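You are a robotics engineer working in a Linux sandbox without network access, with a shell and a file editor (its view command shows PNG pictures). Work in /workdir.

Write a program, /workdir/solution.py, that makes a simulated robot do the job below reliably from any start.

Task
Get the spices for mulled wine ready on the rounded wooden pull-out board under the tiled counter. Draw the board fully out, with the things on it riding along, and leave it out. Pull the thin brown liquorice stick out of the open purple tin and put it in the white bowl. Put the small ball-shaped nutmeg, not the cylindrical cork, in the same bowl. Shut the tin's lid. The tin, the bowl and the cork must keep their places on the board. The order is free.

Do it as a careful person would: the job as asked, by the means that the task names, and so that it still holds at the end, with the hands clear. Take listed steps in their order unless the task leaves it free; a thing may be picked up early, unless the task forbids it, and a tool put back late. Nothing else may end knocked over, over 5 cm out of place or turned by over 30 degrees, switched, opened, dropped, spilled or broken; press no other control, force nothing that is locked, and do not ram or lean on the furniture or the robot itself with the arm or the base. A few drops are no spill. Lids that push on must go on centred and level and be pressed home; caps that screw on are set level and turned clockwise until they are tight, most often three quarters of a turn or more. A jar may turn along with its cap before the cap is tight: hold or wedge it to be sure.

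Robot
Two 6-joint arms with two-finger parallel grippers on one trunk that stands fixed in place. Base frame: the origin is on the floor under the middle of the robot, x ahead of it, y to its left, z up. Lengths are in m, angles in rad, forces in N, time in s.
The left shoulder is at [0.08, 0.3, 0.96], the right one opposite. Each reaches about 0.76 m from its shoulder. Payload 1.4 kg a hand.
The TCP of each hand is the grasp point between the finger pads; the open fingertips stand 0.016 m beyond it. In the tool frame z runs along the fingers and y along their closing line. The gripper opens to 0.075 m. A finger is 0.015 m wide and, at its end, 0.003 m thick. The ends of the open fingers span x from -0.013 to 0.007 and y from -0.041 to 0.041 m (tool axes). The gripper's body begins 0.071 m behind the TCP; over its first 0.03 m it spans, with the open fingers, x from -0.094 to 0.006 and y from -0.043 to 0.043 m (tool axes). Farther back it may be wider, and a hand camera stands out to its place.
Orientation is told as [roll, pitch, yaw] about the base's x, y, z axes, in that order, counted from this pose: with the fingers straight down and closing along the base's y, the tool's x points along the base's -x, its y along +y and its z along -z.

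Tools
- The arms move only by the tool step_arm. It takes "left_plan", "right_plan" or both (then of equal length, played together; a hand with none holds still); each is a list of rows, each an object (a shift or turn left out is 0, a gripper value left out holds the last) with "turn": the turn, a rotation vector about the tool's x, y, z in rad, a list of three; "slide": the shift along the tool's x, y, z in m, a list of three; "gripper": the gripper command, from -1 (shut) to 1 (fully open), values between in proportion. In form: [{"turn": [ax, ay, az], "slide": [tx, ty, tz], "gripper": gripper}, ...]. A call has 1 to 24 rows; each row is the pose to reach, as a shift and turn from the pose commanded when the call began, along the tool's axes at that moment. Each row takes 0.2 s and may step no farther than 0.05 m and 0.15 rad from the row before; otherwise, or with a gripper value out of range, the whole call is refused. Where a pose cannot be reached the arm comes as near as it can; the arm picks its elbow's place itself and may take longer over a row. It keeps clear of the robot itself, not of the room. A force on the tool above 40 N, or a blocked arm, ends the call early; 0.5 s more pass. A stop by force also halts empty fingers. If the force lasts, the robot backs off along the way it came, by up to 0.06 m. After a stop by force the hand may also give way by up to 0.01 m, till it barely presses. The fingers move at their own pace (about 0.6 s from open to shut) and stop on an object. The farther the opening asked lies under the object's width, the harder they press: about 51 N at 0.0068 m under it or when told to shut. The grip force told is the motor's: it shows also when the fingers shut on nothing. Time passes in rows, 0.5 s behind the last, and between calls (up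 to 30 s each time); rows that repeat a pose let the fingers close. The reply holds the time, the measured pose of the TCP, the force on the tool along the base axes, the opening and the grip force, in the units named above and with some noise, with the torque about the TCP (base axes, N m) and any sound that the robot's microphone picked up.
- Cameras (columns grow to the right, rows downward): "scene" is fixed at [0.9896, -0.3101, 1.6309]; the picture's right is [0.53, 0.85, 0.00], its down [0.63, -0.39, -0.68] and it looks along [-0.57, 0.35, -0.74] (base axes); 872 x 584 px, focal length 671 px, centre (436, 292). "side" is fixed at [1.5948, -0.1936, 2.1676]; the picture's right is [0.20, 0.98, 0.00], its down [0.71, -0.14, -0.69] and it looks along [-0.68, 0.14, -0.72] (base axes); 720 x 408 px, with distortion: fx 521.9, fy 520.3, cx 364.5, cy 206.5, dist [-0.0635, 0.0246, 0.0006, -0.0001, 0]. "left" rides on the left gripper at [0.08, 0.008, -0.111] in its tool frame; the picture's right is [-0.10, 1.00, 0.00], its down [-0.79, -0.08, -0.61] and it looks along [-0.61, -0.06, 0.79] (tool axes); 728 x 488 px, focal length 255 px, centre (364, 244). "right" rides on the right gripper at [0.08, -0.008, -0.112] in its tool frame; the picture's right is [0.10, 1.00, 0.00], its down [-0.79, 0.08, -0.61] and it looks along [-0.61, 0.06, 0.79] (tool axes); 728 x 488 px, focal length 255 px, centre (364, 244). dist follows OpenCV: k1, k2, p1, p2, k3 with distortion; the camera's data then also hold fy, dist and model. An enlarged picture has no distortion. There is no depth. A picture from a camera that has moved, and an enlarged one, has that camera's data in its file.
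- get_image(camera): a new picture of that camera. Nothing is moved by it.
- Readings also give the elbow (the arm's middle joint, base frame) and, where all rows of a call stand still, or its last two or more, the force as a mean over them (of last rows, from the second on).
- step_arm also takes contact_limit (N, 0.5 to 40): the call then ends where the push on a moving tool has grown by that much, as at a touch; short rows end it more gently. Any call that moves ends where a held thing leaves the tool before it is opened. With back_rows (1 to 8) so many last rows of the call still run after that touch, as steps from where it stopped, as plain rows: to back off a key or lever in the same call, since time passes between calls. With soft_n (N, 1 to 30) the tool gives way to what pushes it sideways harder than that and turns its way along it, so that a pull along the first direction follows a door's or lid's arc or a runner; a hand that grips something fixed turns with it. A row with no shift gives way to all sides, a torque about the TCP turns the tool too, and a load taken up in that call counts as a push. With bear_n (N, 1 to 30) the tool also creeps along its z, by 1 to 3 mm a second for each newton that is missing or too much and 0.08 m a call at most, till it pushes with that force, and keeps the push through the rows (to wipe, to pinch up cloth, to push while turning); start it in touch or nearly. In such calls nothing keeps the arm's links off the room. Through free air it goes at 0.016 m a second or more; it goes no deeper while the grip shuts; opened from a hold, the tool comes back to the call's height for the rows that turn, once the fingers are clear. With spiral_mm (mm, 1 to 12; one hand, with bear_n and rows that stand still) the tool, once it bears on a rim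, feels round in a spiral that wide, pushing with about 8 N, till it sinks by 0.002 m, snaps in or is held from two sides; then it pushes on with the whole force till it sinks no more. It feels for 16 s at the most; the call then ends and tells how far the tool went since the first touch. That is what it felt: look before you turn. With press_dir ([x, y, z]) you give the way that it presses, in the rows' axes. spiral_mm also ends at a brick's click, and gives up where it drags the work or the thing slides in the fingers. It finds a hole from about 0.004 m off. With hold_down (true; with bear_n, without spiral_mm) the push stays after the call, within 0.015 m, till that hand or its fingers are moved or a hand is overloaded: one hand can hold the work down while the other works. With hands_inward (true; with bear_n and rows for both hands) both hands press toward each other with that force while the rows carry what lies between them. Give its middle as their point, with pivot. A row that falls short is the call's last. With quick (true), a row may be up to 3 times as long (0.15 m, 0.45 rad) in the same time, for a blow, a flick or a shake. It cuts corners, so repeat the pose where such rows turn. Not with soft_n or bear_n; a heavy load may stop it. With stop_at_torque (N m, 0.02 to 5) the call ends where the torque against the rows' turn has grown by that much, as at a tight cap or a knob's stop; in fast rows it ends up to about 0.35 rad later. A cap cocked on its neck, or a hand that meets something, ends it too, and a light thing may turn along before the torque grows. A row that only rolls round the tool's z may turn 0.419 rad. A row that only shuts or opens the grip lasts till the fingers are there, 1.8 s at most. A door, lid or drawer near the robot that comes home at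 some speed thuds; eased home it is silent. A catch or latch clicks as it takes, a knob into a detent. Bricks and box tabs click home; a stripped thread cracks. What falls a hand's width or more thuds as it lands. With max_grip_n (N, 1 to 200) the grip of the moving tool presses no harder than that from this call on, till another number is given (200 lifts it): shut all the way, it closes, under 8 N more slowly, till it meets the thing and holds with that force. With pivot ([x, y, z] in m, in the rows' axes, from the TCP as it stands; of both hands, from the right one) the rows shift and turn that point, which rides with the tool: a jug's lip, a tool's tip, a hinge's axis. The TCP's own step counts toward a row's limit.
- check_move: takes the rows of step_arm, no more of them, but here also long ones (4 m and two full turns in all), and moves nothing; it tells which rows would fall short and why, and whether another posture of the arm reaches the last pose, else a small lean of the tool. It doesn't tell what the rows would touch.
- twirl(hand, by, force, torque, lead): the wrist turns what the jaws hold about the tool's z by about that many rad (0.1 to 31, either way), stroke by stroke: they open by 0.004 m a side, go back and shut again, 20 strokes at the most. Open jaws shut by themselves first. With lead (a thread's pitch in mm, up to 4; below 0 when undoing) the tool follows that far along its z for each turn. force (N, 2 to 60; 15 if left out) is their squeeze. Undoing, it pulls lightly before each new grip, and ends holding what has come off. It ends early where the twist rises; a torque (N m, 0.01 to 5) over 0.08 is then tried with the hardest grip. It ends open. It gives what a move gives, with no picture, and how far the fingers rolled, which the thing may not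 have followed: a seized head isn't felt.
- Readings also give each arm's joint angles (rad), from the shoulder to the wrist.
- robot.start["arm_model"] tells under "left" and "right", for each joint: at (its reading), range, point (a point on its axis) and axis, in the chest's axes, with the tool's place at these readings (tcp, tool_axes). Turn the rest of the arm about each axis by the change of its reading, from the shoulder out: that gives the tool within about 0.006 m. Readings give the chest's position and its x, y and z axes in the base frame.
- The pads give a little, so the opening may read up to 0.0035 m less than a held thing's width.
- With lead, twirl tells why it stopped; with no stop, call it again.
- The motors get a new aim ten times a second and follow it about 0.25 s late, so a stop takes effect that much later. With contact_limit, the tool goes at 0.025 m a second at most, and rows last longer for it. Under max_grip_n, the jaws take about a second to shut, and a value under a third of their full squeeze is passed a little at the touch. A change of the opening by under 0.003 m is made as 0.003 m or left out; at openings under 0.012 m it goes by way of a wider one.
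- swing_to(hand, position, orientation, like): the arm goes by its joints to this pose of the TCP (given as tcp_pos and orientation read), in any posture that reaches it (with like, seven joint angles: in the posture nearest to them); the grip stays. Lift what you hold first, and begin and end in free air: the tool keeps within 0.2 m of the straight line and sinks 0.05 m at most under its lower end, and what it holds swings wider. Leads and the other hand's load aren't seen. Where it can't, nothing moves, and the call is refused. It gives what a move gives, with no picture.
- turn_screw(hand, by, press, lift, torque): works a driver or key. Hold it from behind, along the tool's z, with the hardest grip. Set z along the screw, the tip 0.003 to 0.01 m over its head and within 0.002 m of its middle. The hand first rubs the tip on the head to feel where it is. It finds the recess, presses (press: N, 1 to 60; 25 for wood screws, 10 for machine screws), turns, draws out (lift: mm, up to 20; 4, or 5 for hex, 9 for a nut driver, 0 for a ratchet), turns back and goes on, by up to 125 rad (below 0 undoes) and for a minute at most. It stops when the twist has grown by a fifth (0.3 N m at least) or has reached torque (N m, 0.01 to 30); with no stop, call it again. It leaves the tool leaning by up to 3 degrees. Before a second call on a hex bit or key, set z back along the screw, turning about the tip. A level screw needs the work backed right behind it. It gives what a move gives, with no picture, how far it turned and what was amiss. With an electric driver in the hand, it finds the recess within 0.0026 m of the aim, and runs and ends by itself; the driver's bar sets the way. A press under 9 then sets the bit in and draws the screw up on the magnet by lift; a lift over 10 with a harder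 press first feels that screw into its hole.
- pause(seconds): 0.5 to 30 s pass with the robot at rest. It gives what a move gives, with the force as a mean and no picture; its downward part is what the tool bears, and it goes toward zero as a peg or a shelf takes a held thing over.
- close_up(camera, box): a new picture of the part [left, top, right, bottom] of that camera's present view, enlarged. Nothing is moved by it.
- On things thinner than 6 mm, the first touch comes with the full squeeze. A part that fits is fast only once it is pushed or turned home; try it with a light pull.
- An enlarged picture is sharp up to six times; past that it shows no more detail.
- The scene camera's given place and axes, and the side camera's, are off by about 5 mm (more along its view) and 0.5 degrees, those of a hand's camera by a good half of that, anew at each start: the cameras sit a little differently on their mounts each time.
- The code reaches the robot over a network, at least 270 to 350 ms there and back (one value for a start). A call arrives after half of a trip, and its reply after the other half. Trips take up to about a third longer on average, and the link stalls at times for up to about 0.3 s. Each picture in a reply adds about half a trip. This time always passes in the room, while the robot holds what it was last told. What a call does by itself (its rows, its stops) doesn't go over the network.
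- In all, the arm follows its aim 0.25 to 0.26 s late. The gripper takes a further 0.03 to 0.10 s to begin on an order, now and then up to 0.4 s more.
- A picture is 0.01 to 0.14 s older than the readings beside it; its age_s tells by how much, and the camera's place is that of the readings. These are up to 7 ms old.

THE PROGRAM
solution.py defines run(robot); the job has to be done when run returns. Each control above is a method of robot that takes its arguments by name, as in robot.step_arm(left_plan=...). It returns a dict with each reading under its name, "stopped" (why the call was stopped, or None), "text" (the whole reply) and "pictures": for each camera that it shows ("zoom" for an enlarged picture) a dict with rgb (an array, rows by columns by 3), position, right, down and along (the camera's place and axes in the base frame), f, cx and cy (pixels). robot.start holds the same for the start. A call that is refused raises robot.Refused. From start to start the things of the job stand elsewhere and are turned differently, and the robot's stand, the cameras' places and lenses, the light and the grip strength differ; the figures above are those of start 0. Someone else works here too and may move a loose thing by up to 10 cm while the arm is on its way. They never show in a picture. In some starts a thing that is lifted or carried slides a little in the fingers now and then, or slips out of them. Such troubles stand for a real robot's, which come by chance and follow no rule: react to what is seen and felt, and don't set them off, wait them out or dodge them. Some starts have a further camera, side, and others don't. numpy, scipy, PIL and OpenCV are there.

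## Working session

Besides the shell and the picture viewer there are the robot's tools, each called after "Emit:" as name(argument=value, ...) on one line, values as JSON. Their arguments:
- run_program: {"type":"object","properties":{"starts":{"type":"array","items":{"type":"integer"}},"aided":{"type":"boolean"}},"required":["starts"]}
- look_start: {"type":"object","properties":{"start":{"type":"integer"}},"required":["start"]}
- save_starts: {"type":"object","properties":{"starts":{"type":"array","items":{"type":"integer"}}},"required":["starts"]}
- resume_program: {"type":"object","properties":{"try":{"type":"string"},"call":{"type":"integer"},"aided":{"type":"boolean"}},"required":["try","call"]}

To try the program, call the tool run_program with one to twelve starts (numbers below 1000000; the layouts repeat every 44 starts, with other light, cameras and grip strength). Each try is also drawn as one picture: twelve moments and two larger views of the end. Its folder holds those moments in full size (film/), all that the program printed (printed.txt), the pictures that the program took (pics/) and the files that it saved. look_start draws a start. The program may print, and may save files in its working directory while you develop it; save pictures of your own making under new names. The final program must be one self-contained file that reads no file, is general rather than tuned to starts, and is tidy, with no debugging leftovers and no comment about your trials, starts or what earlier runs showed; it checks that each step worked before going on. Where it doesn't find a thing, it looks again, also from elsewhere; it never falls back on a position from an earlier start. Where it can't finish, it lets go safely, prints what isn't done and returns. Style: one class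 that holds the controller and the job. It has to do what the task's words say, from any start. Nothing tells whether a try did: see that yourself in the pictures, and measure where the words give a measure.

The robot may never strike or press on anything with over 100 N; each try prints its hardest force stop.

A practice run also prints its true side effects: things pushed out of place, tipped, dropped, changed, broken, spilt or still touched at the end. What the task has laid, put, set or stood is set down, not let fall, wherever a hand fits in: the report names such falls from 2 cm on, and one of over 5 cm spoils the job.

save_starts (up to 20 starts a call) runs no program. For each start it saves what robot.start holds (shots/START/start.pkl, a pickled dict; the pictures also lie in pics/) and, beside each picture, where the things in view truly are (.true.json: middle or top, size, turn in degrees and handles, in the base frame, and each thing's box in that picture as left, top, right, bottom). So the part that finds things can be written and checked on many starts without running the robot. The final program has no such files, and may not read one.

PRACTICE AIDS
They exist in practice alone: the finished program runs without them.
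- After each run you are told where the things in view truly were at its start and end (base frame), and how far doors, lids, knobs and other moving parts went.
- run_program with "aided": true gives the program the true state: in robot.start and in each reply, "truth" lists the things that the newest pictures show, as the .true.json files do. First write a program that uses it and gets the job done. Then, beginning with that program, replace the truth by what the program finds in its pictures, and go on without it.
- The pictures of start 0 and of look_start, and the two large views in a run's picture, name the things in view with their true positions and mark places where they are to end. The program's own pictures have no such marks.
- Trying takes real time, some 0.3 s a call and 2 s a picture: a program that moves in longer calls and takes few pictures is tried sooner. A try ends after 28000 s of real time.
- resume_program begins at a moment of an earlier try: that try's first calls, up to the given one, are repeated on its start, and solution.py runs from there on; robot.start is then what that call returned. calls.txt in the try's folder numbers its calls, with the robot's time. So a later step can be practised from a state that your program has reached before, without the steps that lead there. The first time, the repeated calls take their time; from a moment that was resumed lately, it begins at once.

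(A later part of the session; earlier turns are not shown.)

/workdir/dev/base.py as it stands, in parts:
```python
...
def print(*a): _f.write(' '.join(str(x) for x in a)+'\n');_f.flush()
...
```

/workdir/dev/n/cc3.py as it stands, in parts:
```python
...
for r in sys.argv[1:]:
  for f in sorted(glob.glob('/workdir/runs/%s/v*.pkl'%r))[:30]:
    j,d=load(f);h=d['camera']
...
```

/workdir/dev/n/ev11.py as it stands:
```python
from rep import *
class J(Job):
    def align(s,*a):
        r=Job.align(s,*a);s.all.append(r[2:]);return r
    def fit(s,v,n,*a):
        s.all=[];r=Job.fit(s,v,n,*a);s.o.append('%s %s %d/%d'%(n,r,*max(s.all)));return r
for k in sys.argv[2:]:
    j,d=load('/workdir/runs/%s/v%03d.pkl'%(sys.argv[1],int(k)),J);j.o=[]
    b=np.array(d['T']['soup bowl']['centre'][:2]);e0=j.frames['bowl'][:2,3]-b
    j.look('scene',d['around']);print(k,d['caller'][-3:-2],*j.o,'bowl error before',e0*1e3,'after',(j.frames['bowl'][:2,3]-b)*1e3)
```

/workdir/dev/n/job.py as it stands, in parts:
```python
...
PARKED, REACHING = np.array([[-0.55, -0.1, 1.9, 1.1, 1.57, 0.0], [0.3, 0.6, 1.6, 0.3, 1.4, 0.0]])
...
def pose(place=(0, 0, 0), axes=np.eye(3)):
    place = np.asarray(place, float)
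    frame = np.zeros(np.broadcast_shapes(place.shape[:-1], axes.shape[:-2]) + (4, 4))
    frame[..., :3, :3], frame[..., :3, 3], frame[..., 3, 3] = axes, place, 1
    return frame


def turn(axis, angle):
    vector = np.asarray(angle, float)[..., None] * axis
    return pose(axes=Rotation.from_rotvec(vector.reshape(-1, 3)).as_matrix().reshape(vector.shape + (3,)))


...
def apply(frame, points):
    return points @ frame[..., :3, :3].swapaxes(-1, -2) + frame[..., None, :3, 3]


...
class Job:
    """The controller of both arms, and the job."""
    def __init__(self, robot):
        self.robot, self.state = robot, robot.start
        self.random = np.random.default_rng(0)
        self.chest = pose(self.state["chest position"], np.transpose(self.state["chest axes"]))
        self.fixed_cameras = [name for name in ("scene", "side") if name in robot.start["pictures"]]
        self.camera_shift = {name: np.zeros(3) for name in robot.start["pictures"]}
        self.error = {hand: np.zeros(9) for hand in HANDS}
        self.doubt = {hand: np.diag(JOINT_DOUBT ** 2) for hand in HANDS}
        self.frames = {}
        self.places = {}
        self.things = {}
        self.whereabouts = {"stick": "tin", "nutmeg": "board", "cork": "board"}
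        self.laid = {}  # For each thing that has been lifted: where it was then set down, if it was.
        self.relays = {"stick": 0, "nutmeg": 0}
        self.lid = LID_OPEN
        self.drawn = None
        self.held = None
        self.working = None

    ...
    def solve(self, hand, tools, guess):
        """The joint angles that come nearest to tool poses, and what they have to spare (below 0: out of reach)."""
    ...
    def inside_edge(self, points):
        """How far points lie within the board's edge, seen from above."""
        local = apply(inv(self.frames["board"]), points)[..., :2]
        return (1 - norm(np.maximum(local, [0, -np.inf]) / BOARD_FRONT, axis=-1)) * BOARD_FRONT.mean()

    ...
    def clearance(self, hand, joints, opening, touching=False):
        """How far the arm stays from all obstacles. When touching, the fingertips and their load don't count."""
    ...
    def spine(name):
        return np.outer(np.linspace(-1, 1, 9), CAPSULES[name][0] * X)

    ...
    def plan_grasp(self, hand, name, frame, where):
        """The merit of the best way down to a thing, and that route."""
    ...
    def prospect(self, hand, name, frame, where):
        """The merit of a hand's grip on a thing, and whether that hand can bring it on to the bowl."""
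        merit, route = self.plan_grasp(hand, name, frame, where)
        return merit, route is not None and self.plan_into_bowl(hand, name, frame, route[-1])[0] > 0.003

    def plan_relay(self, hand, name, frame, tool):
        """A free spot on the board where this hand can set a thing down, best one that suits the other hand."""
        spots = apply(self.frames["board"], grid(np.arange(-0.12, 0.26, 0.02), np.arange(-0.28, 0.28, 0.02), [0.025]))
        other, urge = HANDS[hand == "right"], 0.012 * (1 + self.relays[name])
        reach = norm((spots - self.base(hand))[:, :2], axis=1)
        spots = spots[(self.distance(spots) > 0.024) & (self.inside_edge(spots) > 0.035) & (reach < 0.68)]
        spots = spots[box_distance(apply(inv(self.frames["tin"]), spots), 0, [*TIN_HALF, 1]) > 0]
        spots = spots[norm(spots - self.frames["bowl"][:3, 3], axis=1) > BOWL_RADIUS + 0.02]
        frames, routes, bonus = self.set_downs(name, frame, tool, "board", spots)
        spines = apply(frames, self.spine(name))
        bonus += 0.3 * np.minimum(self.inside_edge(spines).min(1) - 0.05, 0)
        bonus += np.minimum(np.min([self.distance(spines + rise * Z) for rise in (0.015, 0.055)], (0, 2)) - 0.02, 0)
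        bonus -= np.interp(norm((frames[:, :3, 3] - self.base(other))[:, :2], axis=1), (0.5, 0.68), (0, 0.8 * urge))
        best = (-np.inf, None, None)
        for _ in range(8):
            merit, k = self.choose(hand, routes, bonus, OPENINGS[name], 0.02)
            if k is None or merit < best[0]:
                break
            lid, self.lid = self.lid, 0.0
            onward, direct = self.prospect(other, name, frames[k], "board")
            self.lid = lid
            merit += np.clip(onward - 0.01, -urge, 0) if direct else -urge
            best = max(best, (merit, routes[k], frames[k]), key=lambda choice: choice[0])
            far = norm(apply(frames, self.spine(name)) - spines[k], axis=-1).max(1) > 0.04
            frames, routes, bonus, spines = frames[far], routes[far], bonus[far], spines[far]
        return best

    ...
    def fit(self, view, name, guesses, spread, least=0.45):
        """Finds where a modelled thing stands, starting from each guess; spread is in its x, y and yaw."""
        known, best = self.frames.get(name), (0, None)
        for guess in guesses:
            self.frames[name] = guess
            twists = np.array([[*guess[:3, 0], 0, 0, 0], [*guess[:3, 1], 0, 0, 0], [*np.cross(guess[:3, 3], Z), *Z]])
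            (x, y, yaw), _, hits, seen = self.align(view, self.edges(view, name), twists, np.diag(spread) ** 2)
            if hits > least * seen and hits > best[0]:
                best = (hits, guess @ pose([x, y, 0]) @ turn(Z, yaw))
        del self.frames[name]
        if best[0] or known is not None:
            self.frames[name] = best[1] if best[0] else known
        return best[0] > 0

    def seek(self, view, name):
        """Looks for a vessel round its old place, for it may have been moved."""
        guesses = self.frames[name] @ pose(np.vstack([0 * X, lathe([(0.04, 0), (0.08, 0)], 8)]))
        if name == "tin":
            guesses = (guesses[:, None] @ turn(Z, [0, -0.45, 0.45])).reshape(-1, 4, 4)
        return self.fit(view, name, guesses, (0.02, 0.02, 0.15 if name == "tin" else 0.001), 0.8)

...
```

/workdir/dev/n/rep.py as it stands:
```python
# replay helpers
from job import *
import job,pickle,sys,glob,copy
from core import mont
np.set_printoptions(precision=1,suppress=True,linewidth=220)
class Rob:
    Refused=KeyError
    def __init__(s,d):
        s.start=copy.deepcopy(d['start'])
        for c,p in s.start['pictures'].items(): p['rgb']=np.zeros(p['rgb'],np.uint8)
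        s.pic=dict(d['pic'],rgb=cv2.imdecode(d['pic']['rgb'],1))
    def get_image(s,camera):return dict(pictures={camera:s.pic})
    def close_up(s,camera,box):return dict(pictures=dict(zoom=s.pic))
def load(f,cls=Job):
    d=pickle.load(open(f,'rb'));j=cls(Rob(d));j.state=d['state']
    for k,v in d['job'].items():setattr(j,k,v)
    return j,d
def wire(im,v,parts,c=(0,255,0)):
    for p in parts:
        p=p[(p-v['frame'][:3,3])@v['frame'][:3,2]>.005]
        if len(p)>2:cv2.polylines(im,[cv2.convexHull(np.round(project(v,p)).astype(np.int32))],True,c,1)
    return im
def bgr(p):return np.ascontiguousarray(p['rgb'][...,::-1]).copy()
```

```bash
cd /workdir/dev/n; export OMP_NUM_THREADS=1 OPENBLAS_NUM_THREADS=1; python3 - <<'E'
s=open('job.py').read()
def rep(a,b):
    global s
    assert s.count(a)==1,a
    s=s.replace(a,b)
rep('''        known, best = self.frames.get(name), (0, None)
''','''        known, fits = dict(self.frames), []
''')
rep('''            if hits > least * seen and hits > best[0]:
                best = (hits, guess @ pose([x, y, 0]) @ turn(Z, yaw))
        del self.frames[name]
        if best[0] or known is not None:
            self.frames[name] = best[1] if best[0] else known
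        return best[0] > 0
''','''            fits.append((hits, hits > least * seen, guess @ pose([x, y, 0]) @ turn(Z, yaw)))
        _, found, frame = max(fits, key=lambda fit: fit[:2])
        self.frames = {**known, name: frame} if found else known
        return found
''')
rep('''(0.02, 0.02, 0.15 if name == "tin" else 0.001), 0.8)''','''(0.02, 0.02, 0.15 if name == "tin" else 0.001), 0.55)''')
open('job.py','w').write(s)
E
python3 ev11.py 058_start85 11 12 35 40
cat > ev13.py <<'E'
# the second relay (lid shut, left hand) under variants of the planner
from rep import *
import inspect,textwrap,time
src=textwrap.dedent(inspect.getsource(Job.plan_relay))
V={'old':src,'more':src.replace('range(8)','range(8 * (1 + self.relays[name]))'),'urge':src.replace('0.012 * (1 + self.relays[name])','0.012 * (1 + self.relays[name]) ** 2')}
V['both']=V['more'].replace('0.012 * (1 + self.relays[name])','0.012 * (1 + self.relays[name]) ** 2')
F={}
for k,t in V.items():
    g=dict(vars(job));exec(t,g);F[k]=g['plan_relay']
for r in sys.argv[1:]:
    for f in sorted(glob.glob('/workdir/runs/%s/v*.pkl'%r)):
        d=pickle.load(open(f,'rb'));J=d['job']
        if not('hover' in d['caller'] and d['camera']=='left' and J['lid']==0 and J['whereabouts']['nutmeg']=='bowl' and 'stick' in J['things']):continue
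        j,d=load(f);fr=j.things['stick'];route=j.plan_grasp('left','stick',fr,'board')[1];del j.things['stick'];j.relays['stick']=1;o=[]
        for k,fn in F.items():
            t=time.time();m,ro,g=fn(j,'left','stick',fr,route[0]@inv(route[0])@route[-1]);t=time.time()-t
            gap=j.clearance('left',j.solve('left',ro,REACHING)[0],.026,True).min();p=j.prospect('right','stick',g,'board')
            o.append('%s: %.0f gap %.0f edge %.0f onward %.0f %s %.0fs'%(k,m*1e3,gap*1e3,1e3*j.inside_edge(apply(g,j.spine('stick'))).min(),p[0]*1e3,p[1],t))
        print(r[4:],*o,sep=' | ');break
E
(python3 ev13.py 058_start79 052_start113 058_start200 & python3 ev13.py 052_start118 058_start85 052_start68; wait)
```

```text
11 ['persist'] tin True 120/194 bowl False 15/95 bowl True 95/137 bowl error before [ 39.4 -39.8] after [0.6 1.2]
12 ['locate'] tin True 99/154 bowl False 15/116 bowl True 82/116 bowl error before [ 39.4 -39.8] after [0.5 1.4]
35 ['persist'] tin True 107/188 bowl False 45/90 bowl False 75/146 bowl error before [1.9 0.5] after [1.9 0.5]
40 ['persist'] tin False 91/174 tin True 128/185 bowl False 13/81 bowl True 51/80 bowl error before [6.7 1.1] after [-0.2  1.6]
start118 | old: 11 gap 18 edge 25 onward 15 True 1s | more: 11 gap 18 edge 25 onward 15 True 1s | urge: 11 gap 18 edge 25 onward 15 True 1s | both: 11 gap 18 edge 25 onward 15 True 1s
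start85 | old: -23 gap 32 edge 54 onward -inf False 7s | more: -23 gap 32 edge 54 onward -inf False 19s | urge: -19 gap 22 edge 8 onward 14 True 2s | both: -19 gap 22 edge 8 onward 14 True 2s
start68 | old: 13 gap 22 edge 33 onward 15 True 1s | more: 13 gap 22 edge 33 onward 15 True 1s | urge: 13 gap 22 edge 33 onward 15 True 1s | both: 13 gap 22 edge 33 onward 15 True 1s
start79 | old: -22 gap 24 edge 54 onward -inf False 10s | more: -22 gap 24 edge 54 onward -inf False 24s | urge: -17 gap 6 edge 24 onward 10 True 8s | both: -17 gap 6 edge 24 onward 10 True 9s
start113 | old: 7 gap 23 edge 25 onward 15 True 1s | more: 7 gap 23 edge 25 onward 15 True 1s | urge: 7 gap 23 edge 25 onward 15 True 1s | both: 7 gap 23 edge 25 onward 15 True 1s
start200 | old: 14 gap 19 edge 37 onward 15 True 1s | more: 14 gap 19 edge 37 onward 15 True 1s | urge: 14 gap 19 edge 37 onward 15 True 1s | both: 14 gap 19 edge 37 onward 15 True 1s
```

```bash
cd /workdir; cat solution.py; ls dev/n; wc -l dev/n/job.py; cat dev/n/stub.py; cat dev/n/wrap.py
```

```text
import sys; sys.path.insert(0, '/workdir/dev/n')
from wrap import run_mixed as run
__pycache__
cache
cc1.py
cc2.py
cc3.py
cc4.py
cc5.py
core.py
cs.pkl
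cs.py
dims.py
e.py
e1.py
e10.py
e11.py
e12.py
e2.py
e3.py
e4.py
e5.py
e6.py
e7.py
e8.py
e9.py
ed.py
ev.pkl
ev.py
ev10.py
ev11.py
ev12.py
ev12_0.pkl
ev12_1.pkl
ev13.py
ev2.py
ev3.py
ev4.py
ev5.py
ev6.py
ev7.py
ev8.py
ev9.py
ev_job.pkl
ev_job_v6.pkl
ex.py
exs.py
fg.py
fg2.py
fg3.py
gb.py
gm.py
hq.pkl
hq.py
hq.txt
hq2.py
hv.py
job.py
job_v0.py
job_v1.py
job_v10.py
job_v11.py
job_v12.py
job_v2.py
job_v3.py
job_v4.py
job_v5.py
job_v6.py
job_v7.py
job_v8.py
job_v9.py
lg.py
mv.py
o1.txt
o2.txt
o9a.pkl
o9b.pkl
og.py
p9.py
pp.py
prep.py
q1.py
q2.py
q3.py
q4.py
q5.py
q6.py
rep.py
s1.py
s2.py
s3.py
s4.py
s5.py
s6.py
sh.py
sh2.py
snap.py
stub.py
sv.py
sv2.py
t1.py
t10.py
t11.py
t12.py
t13.py
t1b.py
t2.py
t3.py
t4.py
t5.py
t6.py
t7.py
t8.py
t9.py
var.py
wrap.py
1236 dev/n/job.py
import sys; sys.path.insert(0, '/workdir/dev/n')
from wrap import run_assisted as run
# practice wrapper: logs what job.py does, saves views for replay
import sys,pickle,copy,time,traceback,builtins
import numpy as np, cv2
import job
from job import *
np.set_printoptions(precision=1,suppress=True,linewidth=200)
NAMES={'stick':'liquorice root','nutmeg':'nutmeg'}
class Proxy:
    def __init__(s,r): s.r=r;s.start=r.start;s.Refused=r.Refused;s.T={};s.n=0;s.note(r.start)
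    def note(s,o):
        s.fresh=set()
        tr=o.get('truth') or []
        tr=tr['things'] if isinstance(tr,dict) else tr
        for t in tr: s.T[t['name']]=t;s.fresh.add(t['name'])
        if o.get('pictures'): s.pics=o['pictures']
    def __getattr__(s,k):
        f=getattr(s.r,k)
        def g(**a):
            o=f(**a);s.n+=1;s.note(o);return o
        return g
class Logged(Job):
    def __init__(s,r):
        s.f=open('log.txt','w',buffering=1);s.k=0;s.depth=0;Job.__init__(s,Proxy(r));job.print=lambda *a:(s.log('PRINT',*a),builtins.print(*a))
    def log(s,*a): print('%3d %5.1f'%(s.robot.n,s.state['time_s']),' '*s.depth,*a,file=s.f)
    def off(s):
        T=s.robot.T
        return np.r_[s.frames['tin'][:2,3]-T['sweet tin']['centre'][:2],0] if 'sweet tin' in T and 'tin' in s.frames else np.zeros(3)
    def step(s,hand,rows,**o):
        Job.step(s,hand,rows,**o);st=s.state
        x=[l[:200] for l in st['text'].split('\n') if 'heard' in l or 'reach' in l or 'short' in l]
        if st['stopped'] or x: s.log('!!',hand,st['stopped'],x,'F',np.array(st[hand+'_force']))
    def grip(s,hand,o,force=200):
        Job.grip(s,hand,o,force);s.log('grip',hand,'%.3f -> %.4f'%(o,s.opening(hand)),'F',np.array(s.state[hand+'_force']))
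    def slide(s,hand,*tools,**k):
        Job.slide(s,hand,*tools,**k);m=(s.tool(hand)-tools[-1])[:3,3]*1e3
        if s.verbose:s.log('slide miss',m,'F',np.array(s.state[hand+'_force']))
    verbose=False
    def travel(s,hand,goal):
        q0=s.joints(hand);rec=[];pl=s.play;s.play=lambda h,p,pc:(rec.append(p),pl(h,p,pc))
        try:Job.travel(s,hand,goal)
        finally: del s.play
        pickle.dump(dict(hand=hand,q0=q0,path=rec[0],job={k:getattr(s,k) for k in('error','frames','things','lid','held')},opening=s.opening(hand)),open('path%03d.pkl'%s.robot.n,'wb'))
        g=s.clearance(hand,rec[0],s.opening(hand));m=(s.tool(hand)-s.chain(hand,goal)[0])[:3,3]*1e3
        if s.held or g.min()<.025 or norm(m)>12:s.log('travel',hand,'gap %.0f (ends %.0f %.0f)'%(g.min()*1e3,g[0]*1e3,g[-1]*1e3),'miss',m)
    def align(s,*a):
        r=Job.align(s,*a);s.al=r;return r
    def picture(s,camera,around=None):
        before=copy.deepcopy({k:getattr(s,k) for k in('camera_shift','error','doubt','frames','things','whereabouts','lid','held','working')})
        v=Job.picture(s,camera,around);p=s.robot.pics;p=dict(p.get('zoom') or p[camera]);p['rgb']=cv2.imencode('.png',p['rgb'])[1]
        s.k+=1;v['id']=s.k
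        pickle.dump(dict(camera=camera,around=around,pic=p,job=before,state={k:x for k,x in s.state.items() if k!='pictures'},T=s.robot.T,fresh=s.robot.fresh,caller=[f.name for f in traceback.extract_stack() if f.filename.endswith('job.py')],
            start={k:({c:{a:(b if a!='rgb' else b.shape) for a,b in q.items()} for c,q in x.items()} if k=='pictures' else x) for k,x in s.robot.start.items()}),open('v%03d.pkl'%s.k,'wb'))
        return v
    def look(s,camera,around=None):
        t=s.tool(camera) if camera in HANDS else s.frames['tin'].copy()
        v=Job.look(s,camera,around)
        if camera in HANDS:
            n=s.tool(camera);s.log('look#%d'%s.k,camera,'%d/%d'%s.al[2:],'OK' if v['matched'] else 'NOMATCH','d',(n-t)[:3,3]*1e3,np.degrees(turn_vector(n@inv(t))),'err',np.degrees(s.error[camera][:6]),s.error[camera][6:]*1e3)
        else:s.log('look#%d'%s.k,camera,'%d/%d'%s.al[2:],v is not None,'dtin',(s.frames['tin']-t)[:2,3]*1e3,'off',s.off()[:2]*1e3)
        return v
    def press(s,hand,force):
        a=s.tool(hand);Job.press(s,hand,force);b=s.tool(hand)
        s.log('press',force,'d',(b-a)[:3,3]*1e3,'tips %.1f'%(1e3*apply(b,np.vstack(finger_blocks(s.opening(hand))[:2]))[:,2].min()),'F',np.array(s.state[hand+'_force']))
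    def hover(s,hand,name):
        s.route=Job.hover(s,hand,name);return s.route
    def check_hold(s,hand):
        if getattr(s,'route',None) is not None:
            s.log('grasp miss',(inv(s.route[3])@s.tool(hand))[:3,3]*1e3,np.degrees(turn_vector(inv(s.route[3])@s.tool(hand))));s.route=None
        Job.check_hold(s,hand)
    def recognise(s,view,name,*a):
        s.sr=[];r=Job.recognise(s,view,name,*a);T=s.robot.T;t=T.get(NAMES.get(name,name));e=''
        if r and t:
            f=s.things[name];e='err %s'%((f[:3,3]-t['centre']-s.off())*1e3).round()+(' dyaw %.0f'%((np.degrees(np.arctan2(f[1,0],f[0,0]))-t['yaw']+90)%180-90) if name=='stick' else '')
        s.log('  rec',name,s.whereabouts[name] if r else 'NO',' '.join(s.sr),e,'' if NAMES.get(name,name) in s.robot.fresh else '(unseen)');return r
    def search(s,view,name,where,near=None):
        sc,f=Job.search(s,view,name,where,near);s.sr.append('%s:%.2f'%(where[:3] if near is None else 'near'+name[0],sc));return sc,f
    def xsearch(s,view,name,where,near=None):
        sc,f=Job.search(s,view,name,where,near);T=s.robot.T;t=T.get(NAMES.get(name)) or next((x for k,x in T.items() if name in k),None)
        e=''
        if t: e='err %s'%((f[:3,3]-t['centre']-s.off())*1e3)+(' dyaw %.0f'%((np.degrees(np.arctan2(f[1,0],f[0,0]))-t['yaw']+90)%180-90) if name=='stick' else '')
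        s.log('  search' if near is None else '  near',name,where,'%.2f'%sc,e or (f[:3,3]*1e3).round());return sc,f
    def see_lid(s):
        a=Job.see_lid(s);s.log('lid#%d'%s.k,round(np.degrees(s.lid)) if a else 'UNSEEN',s.robot.T.get('sweet tin lid',{}).get('now'));return a
    def pull(s,*a):
        r=Job.pull(s,*a);s.log('pull',r,'room %.3f'%a[2],'F',np.array(s.state['right_force']));return r
    def ride(s,g):
        r=Job.ride(s,g);s.log('ride#%d'%s.k,r*1e3,g*1e3,s.robot.T.get('pull-out board',{}).get('now'));return r
    def plan_grasp(s,hand,name,frame,where):
        r=Job.plan_grasp(s,hand,name,frame,where)
        if not s.quiet:s.log('plan',hand,name,where,'%.0f'%(r[0]*1e3),'' if r[1] is None else 'tilt %.0f'%np.degrees(np.arccos(-r[1][-1][2,2])))
        return r
    quiet=False
    def plan_relay(s,*a):
        s.quiet=True;r=Job.plan_relay(s,*a);s.quiet=False;s.log('relay %.0f'%(r[0]*1e3));return r
    def plan_into_bowl(s,*a):
        r=Job.plan_into_bowl(s,*a);s.log('bowlplan',a[0],'%.0f'%(r[0]*1e3));return r
def traced(n):
    def f(s,*a):
        s.log('>',n,*[x for x in a if isinstance(x,str)]);s.depth+=1
        try:return getattr(Job,n)(s,*a)
        finally:s.depth-=1
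    setattr(Logged,n,f)
for n in 'keep_bowl draw_board pick put_down locate shut_lid back_off let_go'.split():traced(n)
def run(robot):
    j=Logged(robot);t=time.process_time()
    try:j.run()
    except Exception:
        j.log(traceback.format_exc());raise
    j.log('cpu %.0f'%(time.process_time()-t))

class Assisted(Logged):
    """practice only: wrong detections are replaced by the truth; extra pictures are taken"""
    def true(s,name):
        tn=NAMES.get(name,name)
        if tn not in s.robot.fresh: return None
        t=s.robot.T[tn];f=pose(np.array(t['centre'])+s.off())
        f=f@turn(Z,np.radians(t['yaw'])) if name=='stick' else f@turn(Y,np.pi/2*(name=='cork'))
        p=f[:3,3];w='bowl' if norm((p-s.frames['bowl'][:3,3])[:2])<.055 else 'tin' if (np.abs((inv(s.frames['tin'])@f)[:2,3])<TIN_HALF).all() else 'board'
        return f,w
    def recognise(s,view,name,*a):
        r=Logged.recognise(s,view,name,*a);t=s.true(name)
        if r and t is not None and not(norm((inv(t[0])@s.things[name])[:3,3]*[.4 if name=='stick' else 1,1,.3])<(.03 if t[1]=='bowl' else .02) and s.whereabouts[name]==t[1]):
            s.log('WRONG',name)
        return r
def run_assisted(robot):
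    j=Assisted(robot);t=time.process_time()
    try:j.run()
    except Exception:
        j.log(traceback.format_exc());raise
    j.log('cpu %.0f'%(time.process_time()-t))

class Dropper(Assisted):
    """practice only: the fingers open once or twice on the way, to try the recovery"""
    def __init__(s,r):
        Assisted.__init__(s,r);g=np.random.default_rng(int(abs(sum(r.start['left_force']+r.start['right_torque']))*1e4))
        s.due={'stick':g.integers(1,8),'nutmeg':g.integers(1,7)}
    def step(s,hand,rows,**o):
        if s.held and 'slide' in rows[0] and len(rows)>1:
            n=s.held[0];s.due[n]-=1
            if s.due[n]==0:
                Assisted.step(s,hand,rows[:max(1,len(rows)//2)],**o)
                s.log('PRINT DROP',n,'from %.0f'%((s.tool(hand)[2,3]-.8)*1e3))
                Job.step(s,hand,[{'gripper':2*(s.opening(hand)+.012)/.075-1}]);Job.step(s,hand,[{'gripper':-1}],max_grip_n=25)
                s.state['stopped']='the thing left the tool';return
        Assisted.step(s,hand,rows,**o)
def run_dropping(robot):
    j=Dropper(robot);t=time.process_time()
    try:j.run()
    except Exception:
        j.log(traceback.format_exc());raise
    j.log('cpu %.0f'%(time.process_time()-t))

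class Stop(Exception):pass
class Watcher(Assisted):
    """practice only: the tin's true place after each call of the first pick"""
    watch=False
    def hover(s,hand,name):
        r=Assisted.hover(s,hand,name);s.watch=True;s.goal=r[3];s.t0=None;s.peek(hand)
        s.log('gaps',s.clearance(hand,s.solve(hand,r,s.joints(hand))[0],s.opening(hand),True)*1e3);return r
    def peek(s,hand):
        s.robot.close_up(camera='scene',box=[0,0,872,584]);t=s.robot.T['sweet tin'];c=np.array(t['centre'])
        if s.t0 is None:s.t0=c
        R=s.frames['tin'][:3,:3].T
        s.log('   tin',R@(c-s.t0)*1e3,t['yaw'],'tool',R@(s.tool(hand)-s.goal)[:3,3]*1e3,np.degrees(turn_vector(inv(s.goal)@s.tool(hand))),'F',R@np.array(s.state[hand+'_force']),'gap %.0f'%(1e3*s.clearance(hand,s.joints(hand),s.opening(hand),True)),[f.name for f in traceback.extract_stack() if f.filename.endswith('job.py')][-3:])
    def step(s,hand,rows,**o):
        Assisted.step(s,hand,rows,**o)
        if s.watch:s.peek(hand)
    def put_down(s,hand):raise Stop
def run_watching(robot):
    j=Watcher(robot)
    try:j.run()
    except Stop:pass

def resumed(robot,run,first,last,cls=None):
    """practice only: a job with the state of an earlier try's view"""
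    cls=cls or Assisted
    a=pickle.load(open('/workdir/runs/%s/v%03d.pkl'%(run,first),'rb'));d=pickle.load(open('/workdir/runs/%s/v%03d.pkl'%(run,last),'rb'))
    now=robot.start;st=d['start']
    for p in st['pictures'].values():p['rgb']=np.zeros(p['rgb'],np.uint8)
    class R:
        start=st;Refused=robot.Refused
        def __getattr__(s,k):return getattr(robot,k)
    j=cls(R());j.state=dict(d['state'],**{k:v for k,v in now.items() if k!='pictures'})
    for k,v in d['job'].items():setattr(j,k,v)
    f=a['job']['frames'];j.places={n:inv(f['board'])@f[n] for n in('tin','bowl')}
    return j

def run_mixed(robot):
    """practice only: about half of the tries do without the side camera"""
    j=Assisted(robot);t=time.process_time()
    if int(abs(sum(robot.start['left_force']+robot.start['right_force']))*10+.5)%2:j.fixed_cameras=['scene']
    builtins.print('cameras',*j.fixed_cameras)
    try:j.run()
    except Exception:
        j.log(traceback.format_exc());raise
    j.log('cpu %.0f'%(time.process_time()-t))
```

```bash
cd /workdir; sed -n 1,420p dev/n/job.py
```

```text
"""Gets the spices for mulled wine ready on the pull-out board.

The scene camera places models of the counter, the board, the tin and the bowl. Each hand's camera is matched
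to the same models, which tells how the arm's joints differ from their readings. All grips and paths are then
chosen by reach and by clearance from these models. Poses are 4 x 4 matrices; lengths are in m, angles in rad.
"""
from itertools import product

import cv2
import numpy as np
from numpy.linalg import inv, norm
from scipy.ndimage import map_coordinates
from scipy.spatial import ConvexHull
from scipy.spatial.transform import Rotation

X, Y, Z = np.eye(3)
HANDS, VESSELS = ("right", "left"), ("tin", "bowl")
JOINTS = [0, 1, 3, 4, 5, 6]
PARKED, REACHING = np.array([[-0.55, -0.1, 1.9, 1.1, 1.57, 0.0], [0.3, 0.6, 1.6, 0.3, 1.4, 0.0]])
ELBOW_STRAIGHT, ELBOW_BENT = 0.28, 0.8
JOINT_RESERVE = np.array([0.04, 0.04, 0.16, 0.04, 0.15, 0.04])
JOINT_DOUBT = np.r_[np.radians([1.2, 1.5, 1.5, 3, 2, 2]), 0.008, 0.008, 0.004]
JOINT_PLAY = np.r_[np.radians([0.15, 0.15, 0.15, 0.4, 0.4, 0.5]), 0, 0, 0]

# Sections through the hand, in tool axes: z, least x, greatest x, and the thickness or the half width.
FINGER = [(0.016, -0.003, 0.004, 0.004), (-0.015, -0.025, 0.006, 0.0086), (-0.052, -0.049, 0.006, 0.024),
          (-0.071, -0.092, 0.006, 0.024)]
HAND_BLOCKS = [[(-0.071, -0.094, 0.006, 0.044), (-0.105, -0.094, 0.006, 0.044)],
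               [(-0.105, -0.074, -0.014, 0.03), (-0.19, -0.074, -0.014, 0.03)],
               [(-0.106, -0.014, 0.065, 0.01), (-0.126, -0.014, 0.065, 0.01)],
               [(-0.1, 0.065, 0.1, 0.022), (-0.135, 0.065, 0.1, 0.022)]]
LINK_RADIUS, FULLY_OPEN = 0.05, 0.075

# The furniture and the vessels. Their frames lie in the board's top, with x toward the board's front.
BOARD_TOP, BOARD_THICKNESS, BOARD_FRONT = 0.8, 0.028, np.array([0.277, 0.315])
BOARD_OUT = 0.18
COUNTER_HEIGHTS = (0.05, 0.1)
TIN_HALF, TIN_HEIGHT, TIN_FLOOR = np.array([0.055, 0.07]), 0.064, 0.004
HINGE, LID_THICKNESS, LID_OPEN = np.array([0.056, 0, 0.066]), 0.004, np.radians(110)
CLASP = np.array([[-0.066, -0.009, 0.002], [-0.066, 0.009, 0.002]])
BOWL_PROFILE = [(0.035, 0), (0.048, 0.012), (0.064, 0.03), (0.071, 0.046), (0.075, 0.061)]
BOWL_RADIUS, BOWL_HEIGHT, BOWL_DEPTH = 0.073, 0.061, 0.057
BOWL_PINCH, BOWL_FLARE = np.array([0.071, 0, 0.053]), 0.3

# The loose things as capsules along their frame's x: half length and radius; then the opening that takes them.
CAPSULES = {"stick": (0.0375, 0.005), "nutmeg": (0.001, 0.0105), "cork": (0.011, 0.0115)}
OPENINGS = {"stick": 0.026, "nutmeg": 0.046, "bowl": 0.032}
TILTS = np.radians([0, 7, 14, 21, 28, 34, 39, 43, 46, 48, 50, 57])

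PURPLE, GREY, WOOD, WHITE = range(4)
HUES = {"tin": PURPLE, "bowl": WHITE, "board": WOOD, "counter": WHITE}
# The ways in which a surface may outshine a brown thing on it, as weights of log red, green and blue.
BACKDROPS = {"tin": [(2.5, -9, 7)], "bowl": [(0, 0, 2.5)], "board": [(4.5, 0, 0), (1.5, 6, -7.5)]}
# The evidence that a thing needs on each surface, and how much less will do where it is known to lie.
NEEDED = {"stick": {"tin": 0.35, "bowl": 0.3, "board": 0.48}, "nutmeg": {"tin": 0.52, "bowl": 0.3, "board": 0.45},
          "cork": {"board": 0.35}}
KNOWN = 0.13


def pose(place=(0, 0, 0), axes=np.eye(3)):
    place = np.asarray(place, float)
    frame = np.zeros(np.broadcast_shapes(place.shape[:-1], axes.shape[:-2]) + (4, 4))
    frame[..., :3, :3], frame[..., :3, 3], frame[..., 3, 3] = axes, place, 1
    return frame


def turn(axis, angle):
    vector = np.asarray(angle, float)[..., None] * axis
    return pose(axes=Rotation.from_rotvec(vector.reshape(-1, 3)).as_matrix().reshape(vector.shape + (3,)))


def turn_vector(frame):
    return Rotation.from_matrix(frame[..., :3, :3].reshape(-1, 3, 3)).as_rotvec().reshape(frame.shape[:-2] + (3,))


def pointing(heading, tilt, lean=0.0):
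    """Tool axes with the fingers tilted from straight down toward a heading, the camera behind them."""
    return turn(Z, heading) @ turn(Y, np.pi - np.asarray(tilt)) @ turn(X, lean)


def apply(frame, points):
    return points @ frame[..., :3, :3].swapaxes(-1, -2) + frame[..., None, :3, 3]


def unit(vector):
    return vector / (norm(vector, axis=-1, keepdims=True) + 1e-12)


def least_step(slopes, miss):
    """The damped least-squares step that makes up for a miss."""
    return np.linalg.solve(slopes @ slopes.swapaxes(-1, -2) + 1e-4 * np.eye(6), slopes @ miss[..., None])[..., 0]


def strain(joints):
    """How near an arm is to a stretched elbow or a straight wrist, where its friction reads as a large force."""
    return np.maximum(ELBOW_BENT - joints[..., 2], 0) + np.maximum(0.4 - np.sin(joints[..., 4]), 0)


def grid(*values):
    """All combinations of the values, one to a row."""
    return np.stack(np.meshgrid(*values, indexing="ij"), -1).reshape(-1, len(values)).astype(float)


def resample(path, strides, count):
    """A path with steps of these lengths, cut anew into so many even steps."""
    run = np.append(0, np.cumsum(strides))
    return np.stack([np.interp(np.linspace(0, run[-1], count + 1), run, values) for values in path.T], 1)


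def lathe(profile, count=36):
    """Points on the rings (radius, height) of a round thing."""
    angle = np.linspace(0, 2 * np.pi, count, endpoint=False)
    return np.vstack([np.c_[r * np.cos(angle), r * np.sin(angle), np.full(count, z)] for r, z in profile])


def rounded_box(half, heights, radius=0.0065):
    corners = grid((-1, 1), (-1, 1), heights) * np.append(half - radius, 1)
    return (corners[:, None] + lathe([(radius, 0)], 8)).reshape(-1, 3)


def swell(points, radius):
    """Points round a ball at each of these points."""
    return (points[:, None] + radius * lathe([(0.6, -0.8), (1, 0), (0.6, 0.8)], 8)).reshape(-1, 3)


def box_distance(points, centre, half):
    beyond = np.abs(points - centre) - half
    return norm(np.maximum(beyond, 0), axis=-1) + np.minimum(beyond.max(-1), 0)


def hull_distance(points, corners):
    """At least how far points are from a convex part."""
    planes = np.unique(ConvexHull(corners).equations.round(6), axis=0)
    return np.maximum.reduce([points @ plane[:3] + plane[3] for plane in planes])


def border(half, height):
    """Points round a level rectangle."""
    share = np.linspace(-1, 1, 15)
    return np.vstack([grid(share, (-1, 1), [1]), grid((-1, 1), share, [1])]) * [*half, height]


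def skin(corners, spacing):
    """Points all over a block that is given by its eight corners."""
    corners = corners.reshape(2, 2, 2, 3)
    for axis in range(3):
        length = norm(np.diff(corners, axis=axis), axis=-1).max()
        share = np.linspace(0, 1, int(length / spacing) + 2)
        corners = np.moveaxis(np.tensordot(np.c_[1 - share, share], corners, (1, axis)), 0, axis)
    outer = np.ones(corners.shape[:3], bool)
    outer[1:-1, 1:-1, 1:-1] = False
    return corners[outer]


def finger_blocks(opening):
    return [np.array([(x, side * (opening / 2 + y), z) for z, x0, x1, thick in FINGER[k:k + 2]
                      for x in (x0, x1) for y in (0, thick)]) for k in range(3) for side in (1, -1)]


def hand_blocks():
    return [np.array([(x, y, z) for z, x0, x1, half in block for x in (x0, x1) for y in (-half, half)])
            for block in HAND_BLOCKS]


def make_view(picture):
    """A picture as its camera, its log colours and a map for each hue."""
    logs = np.log(cv2.GaussianBlur(picture["rgb"].astype(np.float32), (0, 0), 0.8) + 12)
    red, green, blue = np.moveaxis(logs, -1, 0)
    purple = np.clip(np.minimum(red + blue - 2 * green, 2 * (red - green) + 0.1), -0.1, 0.6)
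    axes = np.stack([picture[key] for key in ("right", "down", "along")], 1)
    return {"frame": pose(picture["position"], axes), "f": picture["f"], "logs": logs, "matched": True,
            "centre": np.array([picture["cx"], picture["cy"]]) - 0.5, "clear": np.ones(red.shape, bool),
            "hues": np.stack([purple, np.minimum(blue - red, 0), np.maximum(green - blue, 0), blue / 2])}


def project(view, points):
    local = (points - view["frame"][:3, 3]) @ view["frame"][:3, :3]
    return local[..., :2] / np.maximum(local[..., 2:], 0.005) * view["f"] + view["centre"]


def sample(image, pixels, layer=None):
    where = [pixels[..., 1], pixels[..., 0]]
    if layer is not None:
        where.insert(0, np.broadcast_to(layer, pixels.shape[:-1]))
    return map_coordinates(image, where, order=0 if image.dtype == bool else 1)


def cover(view, parts, grow=0):
    """The pixels that these convex parts cover."""
    mask = np.zeros(view["clear"].shape, np.uint8)
    for part in parts:
        part = part[(part - view["frame"][:3, 3]) @ view["frame"][:3, 2] > 0.005]
        if len(part) > 2:
            cv2.fillConvexPoly(mask, cv2.convexHull(np.round(project(view, part)).astype(np.int32)), 1)
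    return cv2.dilate(mask, np.ones((2 * grow + 1,) * 2, np.uint8)) > 0


def outline(view, parts, hues, others=()):
    """Points on the outline of convex parts, their outward normals in the picture, and their hues."""
    found = []
    for k, (part, hue) in enumerate(zip(parts, hues)):
        pixels = project(view, part)
        ring = cv2.convexHull(pixels.astype(np.float32), returnPoints=False)[:, 0]
        ring = np.append(ring, ring[0])
        sides = np.diff(pixels[ring], axis=0)
        run = np.append(0, np.cumsum(norm(sides, axis=1)))
        marks = np.arange(0, run[-1], 5)
        points = np.stack([np.interp(marks, run, values) for values in part[ring].T], 1)
        normals = unit(sides[np.searchsorted(run, marks, "right") - 1, ::-1] * [1, -1])
        at = project(view, points)
        keep = ~sample(cover(view, [*parts[:k], *parts[k + 1:], *others], 2), at)
        keep &= (np.abs(at - view["centre"]) < np.array(view["clear"].shape[::-1]) / 2 + 60).all(1)
        found.append((points[keep], normals[keep], np.full(keep.sum(), hue)))
    return [np.concatenate(column) for column in zip(*found)]


def contrast(view, pixels, normals, hues, reach):
    """By how much the hue drops across these edge points, and which of them are in sight."""
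    inner, outer = pixels - reach * normals, pixels + reach * normals
    seen = sample(view["clear"], inner) & sample(view["clear"], outer)
    return (sample(view["hues"], inner, hues) - sample(view["hues"], outer, hues)) * seen, seen


class Job:
    """The controller of both arms, and the job."""

    def __init__(self, robot):
        self.robot, self.state = robot, robot.start
        self.random = np.random.default_rng(0)
        self.chest = pose(self.state["chest position"], np.transpose(self.state["chest axes"]))
        self.fixed_cameras = [name for name in ("scene", "side") if name in robot.start["pictures"]]
        self.camera_shift = {name: np.zeros(3) for name in robot.start["pictures"]}
        self.error = {hand: np.zeros(9) for hand in HANDS}
        self.doubt = {hand: np.diag(JOINT_DOUBT ** 2) for hand in HANDS}
        self.frames = {}
        self.places = {}
        self.things = {}
        self.whereabouts = {"stick": "tin", "nutmeg": "board", "cork": "board"}
        self.laid = {}  # For each thing that has been lifted: where it was then set down, if it was.
        self.relays = {"stick": 0, "nutmeg": 0}
        self.lid = LID_OPEN
        self.drawn = None
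        self.held = None
        self.working = None

    # Kinematics

    def joints(self, hand):
        return np.array(self.state[hand + "_joint angles"])[JOINTS]

    def opening(self, hand):
        return self.state[hand + "_gripper_width"]

    def chain(self, hand, joints, corrected=True):
        """The tool's pose, and a point on each joint's axis with that axis."""
        model, error = self.robot.start["arm_model"][hand], self.error[hand] * corrected
        frame = np.broadcast_to(pose(error[6:]) @ self.chest, joints.shape[:-1] + (4, 4))
        points, axes = [], []
        for k, index in enumerate(JOINTS):
            point, axis = np.array(model["point"][index]), unit(np.array(model["axis"][index]))
            points.append(frame[..., :3, :3] @ point + frame[..., :3, 3])
            axes.append(frame[..., :3, :3] @ axis)
            frame = frame @ pose(point) @ turn(axis, joints[..., k] + error[k] - model["at"][index]) @ pose(-point)
        return frame @ pose(model["tcp"], np.transpose(model["tool_axes"])), np.stack(points, -2), np.stack(axes, -2)

    def tool(self, hand):
        return self.chain(hand, self.joints(hand))[0]

    def base(self, hand):
        return self.chain(hand, PARKED)[1][0]

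    def limits(self, hand):
        low, high = np.array(self.robot.start["arm_model"][hand]["range"])[JOINTS].T
        low[2] = ELBOW_STRAIGHT
        return low, high

    def solve(self, hand, tools, guess):
        """The joint angles that come nearest to tool poses, and what they have to spare (below 0: out of reach)."""
        low, high = self.limits(hand)
        joints = np.broadcast_to(guess, tools.shape[:-2] + (6,))
        for _ in range(16):
            tool, points, axes = self.chain(hand, joints)
            miss = np.concatenate([(tools - tool)[..., :3, 3], 0.2 * turn_vector(tools @ tool.swapaxes(-1, -2))], -1)
            if np.abs(miss).max() < 1e-4:
                break
            slopes = np.concatenate([np.cross(axes, tool[..., None, :3, 3] - points), 0.2 * axes], -1)
            step = least_step(slopes, miss)
            stuck = np.where(step < 0, joints <= low, joints >= high)
            step = least_step(slopes * ~stuck[..., None], miss)
            joints = np.clip(joints + step / np.maximum(2 * np.abs(step).max(-1, keepdims=True), 1), low, high)
        slack = (np.minimum(joints - low, high - joints) - JOINT_RESERVE).min(-1)
        return joints, np.where(norm(miss, axis=-1) < 1e-3, slack, -1)

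    # The models of the room and of the arms

    def lid_frame(self):
        return self.frames["tin"] @ pose(HINGE) @ turn(Y, self.lid) @ pose(-TIN_HALF[0] * X)

    def parts(self, *names):
        """The convex parts of those named things that have been found; an open lid comes last."""
        board = lathe([(1, 0), (1, -BOARD_THICKNESS)], 72) * np.append(BOARD_FRONT, 1)
        height = TIN_HEIGHT if self.lid else HINGE[2] + LID_THICKNESS
        shapes = {"tin": rounded_box(TIN_HALF, (0, height)), "bowl": lathe(BOWL_PROFILE),
                  "board": np.vstack([board[board[:, 0] >= 0], board[board[:, 0] >= 0] * [0, 1, 1] - 0.15 * X]),
                  "counter": grid((-0.3, 0), np.linspace(-0.5, 0.5, 11), COUNTER_HEIGHTS)}
        parts = [apply(self.frames[name], shapes[name]) for name in names if name in self.frames]
        if "tin" in names and "tin" in self.frames and self.lid:
            parts.append(apply(self.lid_frame(), rounded_box(TIN_HALF, (0, LID_THICKNESS))))
        return parts

    def arm_parts(self, hand):
        tool, points, _ = self.chain(hand, self.joints(hand))
        links = [swell(points[k:k + 2], LINK_RADIUS) for k in range(1, 5)]
        return [apply(tool, block) for block in finger_blocks(self.opening(hand)) + hand_blocks()], links

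    def inside_edge(self, points):
        """How far points lie within the board's edge, seen from above."""
        local = apply(inv(self.frames["board"]), points)[..., :2]
        return (1 - norm(np.maximum(local, [0, -np.inf]) / BOARD_FRONT, axis=-1)) * BOARD_FRONT.mean()

    def thing_distance(self, name, points):
        half, radius = CAPSULES[name]
        return box_distance(apply(inv(self.things[name]), points), 0, half * X) - radius

    def distance(self, points):
        """How far points are from the nearest obstacle."""
        tin, bowl, counter = (apply(inv(self.frames[name]), points) for name in ("tin", "bowl", "counter"))
        lid = apply(inv(self.lid_frame()), points)
        across, above = norm(bowl[..., :2], axis=-1), bowl[..., 2] - BOWL_HEIGHT
        gaps = [np.maximum(box_distance(tin, 0, [*TIN_HALF + 0.002, TIN_HEIGHT]),
                           -box_distance(tin, (TIN_FLOOR + 1) * Z, [*TIN_HALF - 0.002, 1])),
                box_distance(lid, LID_THICKNESS / 2 * Z, [*TIN_HALF, LID_THICKNESS / 2]),
                np.where(above > 0, np.hypot(across - BOWL_RADIUS, above),
                         np.abs(np.hypot(across / BOWL_RADIUS, above / BOWL_DEPTH) - 1) * 0.065) - 0.003,
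                np.maximum(-self.inside_edge(points), np.abs(tin[..., 2] + BOARD_THICKNESS / 2) - BOARD_THICKNESS / 2),
                box_distance(counter, [-1, 0, -1], [1, 2, 1 + COUNTER_HEIGHTS[1]]),
                box_distance(points - self.chest[:3, 3], [0, 0, -0.5], [0.14, 0.44, 0.425])]
        return np.min(gaps + [self.thing_distance(name, points) for name in self.things], axis=0)

    def rims(self):
        """Points on the edges that may poke into the hand, and their radii."""
        rims = [(apply(self.frames["tin"], border(TIN_HALF, TIN_HEIGHT - 0.001)), 0.001),
                (apply(self.lid_frame(), np.vstack([border(TIN_HALF, LID_THICKNESS / 2), CLASP])), LID_THICKNESS / 2),
                (apply(self.frames["bowl"], lathe([(BOWL_RADIUS, BOWL_HEIGHT - 0.002)], 40)), 0.003)]
        rims += [(apply(frame, self.spine(name)), CAPSULES[name][1]) for name, frame in self.things.items()]
        return np.vstack([points for points, _ in rims]), np.hstack([[radius] * len(points) for points, radius in rims])

    def clearance(self, hand, joints, opening, touching=False):
        """How far the arm stays from all obstacles. When touching, the fingertips and their load don't count."""
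        blocks = (finger_blocks(opening) + hand_blocks())[2 * touching:]
        tool, pivots, _ = self.chain(hand, joints)
        rims, radii = self.rims()
        rims, share = apply(inv(tool), rims), np.linspace(0.3, 1, 6)[:, None]
        elbow, wrist, knuckle = np.split(pivots[..., 2:5, :], 3, -2)
        forearm = np.concatenate([elbow + share * (wrist - elbow), knuckle], -2)
        gaps = [self.distance(apply(tool, np.vstack([skin(block, 0.04) for block in blocks]))),
                self.distance(forearm) - LINK_RADIUS, *(hull_distance(rims, block) - radii for block in blocks)]
        if self.held and not touching:
            name, grasp = self.held
            gaps.append(self.distance(apply(tool @ grasp, self.spine(name))) - CAPSULES[name][1])
        return np.min([gap.min(-1) for gap in gaps], axis=0)

    @staticmethod
    def spine(name):
        return np.outer(np.linspace(-1, 1, 9), CAPSULES[name][0] * X)

    def rest_height(self, name, where, frames):
        """The height of a thing's middle when it lies there."""
        half, radius = CAPSULES[name]
        if where == "bowl":
            ends = apply(inv(self.frames["bowl"]) @ frames, self.spine(name))
            across = np.minimum(norm(ends[..., :2], axis=-1).max(-1) / (BOWL_RADIUS - 0.003 - radius), 1)
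            return BOARD_TOP + BOWL_HEIGHT - (BOWL_DEPTH - 0.003 - radius) * np.sqrt(1 - across ** 2)
        if where == "tin":
            return BOARD_TOP + radius + (TIN_FLOOR if self.lid > 0.5 else HINGE[2] + LID_THICKNESS)
        return BOARD_TOP + radius + half * (name == "cork")

    # Planning

    def choose(self, hand, routes, bonus, opening, enough=0.015, touching=True, least=0.0):
        """The best of these routes (rows of tool poses): its merit and its index.

        A route must be in reach and have the least clearance; more than enough brings no further merit.
        """
        best, order = (-np.inf, None), np.argsort(-bonus, kind="stable")
        for start in range(0, len(order), 150):
            some = order[start:start + 150]
            if best[0] > bonus[some[0]] + enough:
                break
            joints, slack = self.solve(hand, routes[some, 0], REACHING)
            some, joints = some[slack > 0], joints[slack > 0]
            if len(some):
                joints, slack = self.solve(hand, routes[some], joints[:, None])
                reached = slack.min(1) > 0
                some, joints, slack = some[reached], joints[reached], slack.min(1)[reached]
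            if len(some):
                gap = self.clearance(hand, joints, opening, touching).min(1)
                merit = bonus[some] + np.minimum(gap, enough) + 3 * np.minimum(gap - 0.006, 0)
                merit -= 0.015 * np.maximum(0.15 - slack, 0) + 1.5 * enough * strain(joints).max(1)
                merit[gap <= least] = -np.inf
                best = max(best, (merit.max(), some[merit.argmax()]), key=lambda choice: choice[0])
        return best

    def choose_hand(self, routes, bonus, opening):
        """The hand that does best on one of these routes, and that route's index, or None."""
        plans = {hand: self.choose(hand, routes, bonus - 0.01 * (hand == "left"), opening) for hand in HANDS}
        hand = max(HANDS, key=lambda arm: plans[arm][0])
        return hand, plans[hand][1]

    @staticmethod
    def from_above(tools, lift):
        """Routes down to these poses, a little aslant along the fingers."""
        upward = Z - 0.25 * tools[:, None, :3, 2] * [1, 1, 0]
        return pose(upward * lift * np.array([[1], [0.6], [0.3], [0]])) @ tools[:, None]

    def plan_grasp(self, hand, name, frame, where):
        """The merit of the best way down to a thing, and that route."""
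        if name == "stick":
            headings, leans, along = np.add.outer([0, np.pi], [-0.25, 0, 0.25]).ravel(), range(-3, 4), range(-2, 3)
        else:
```

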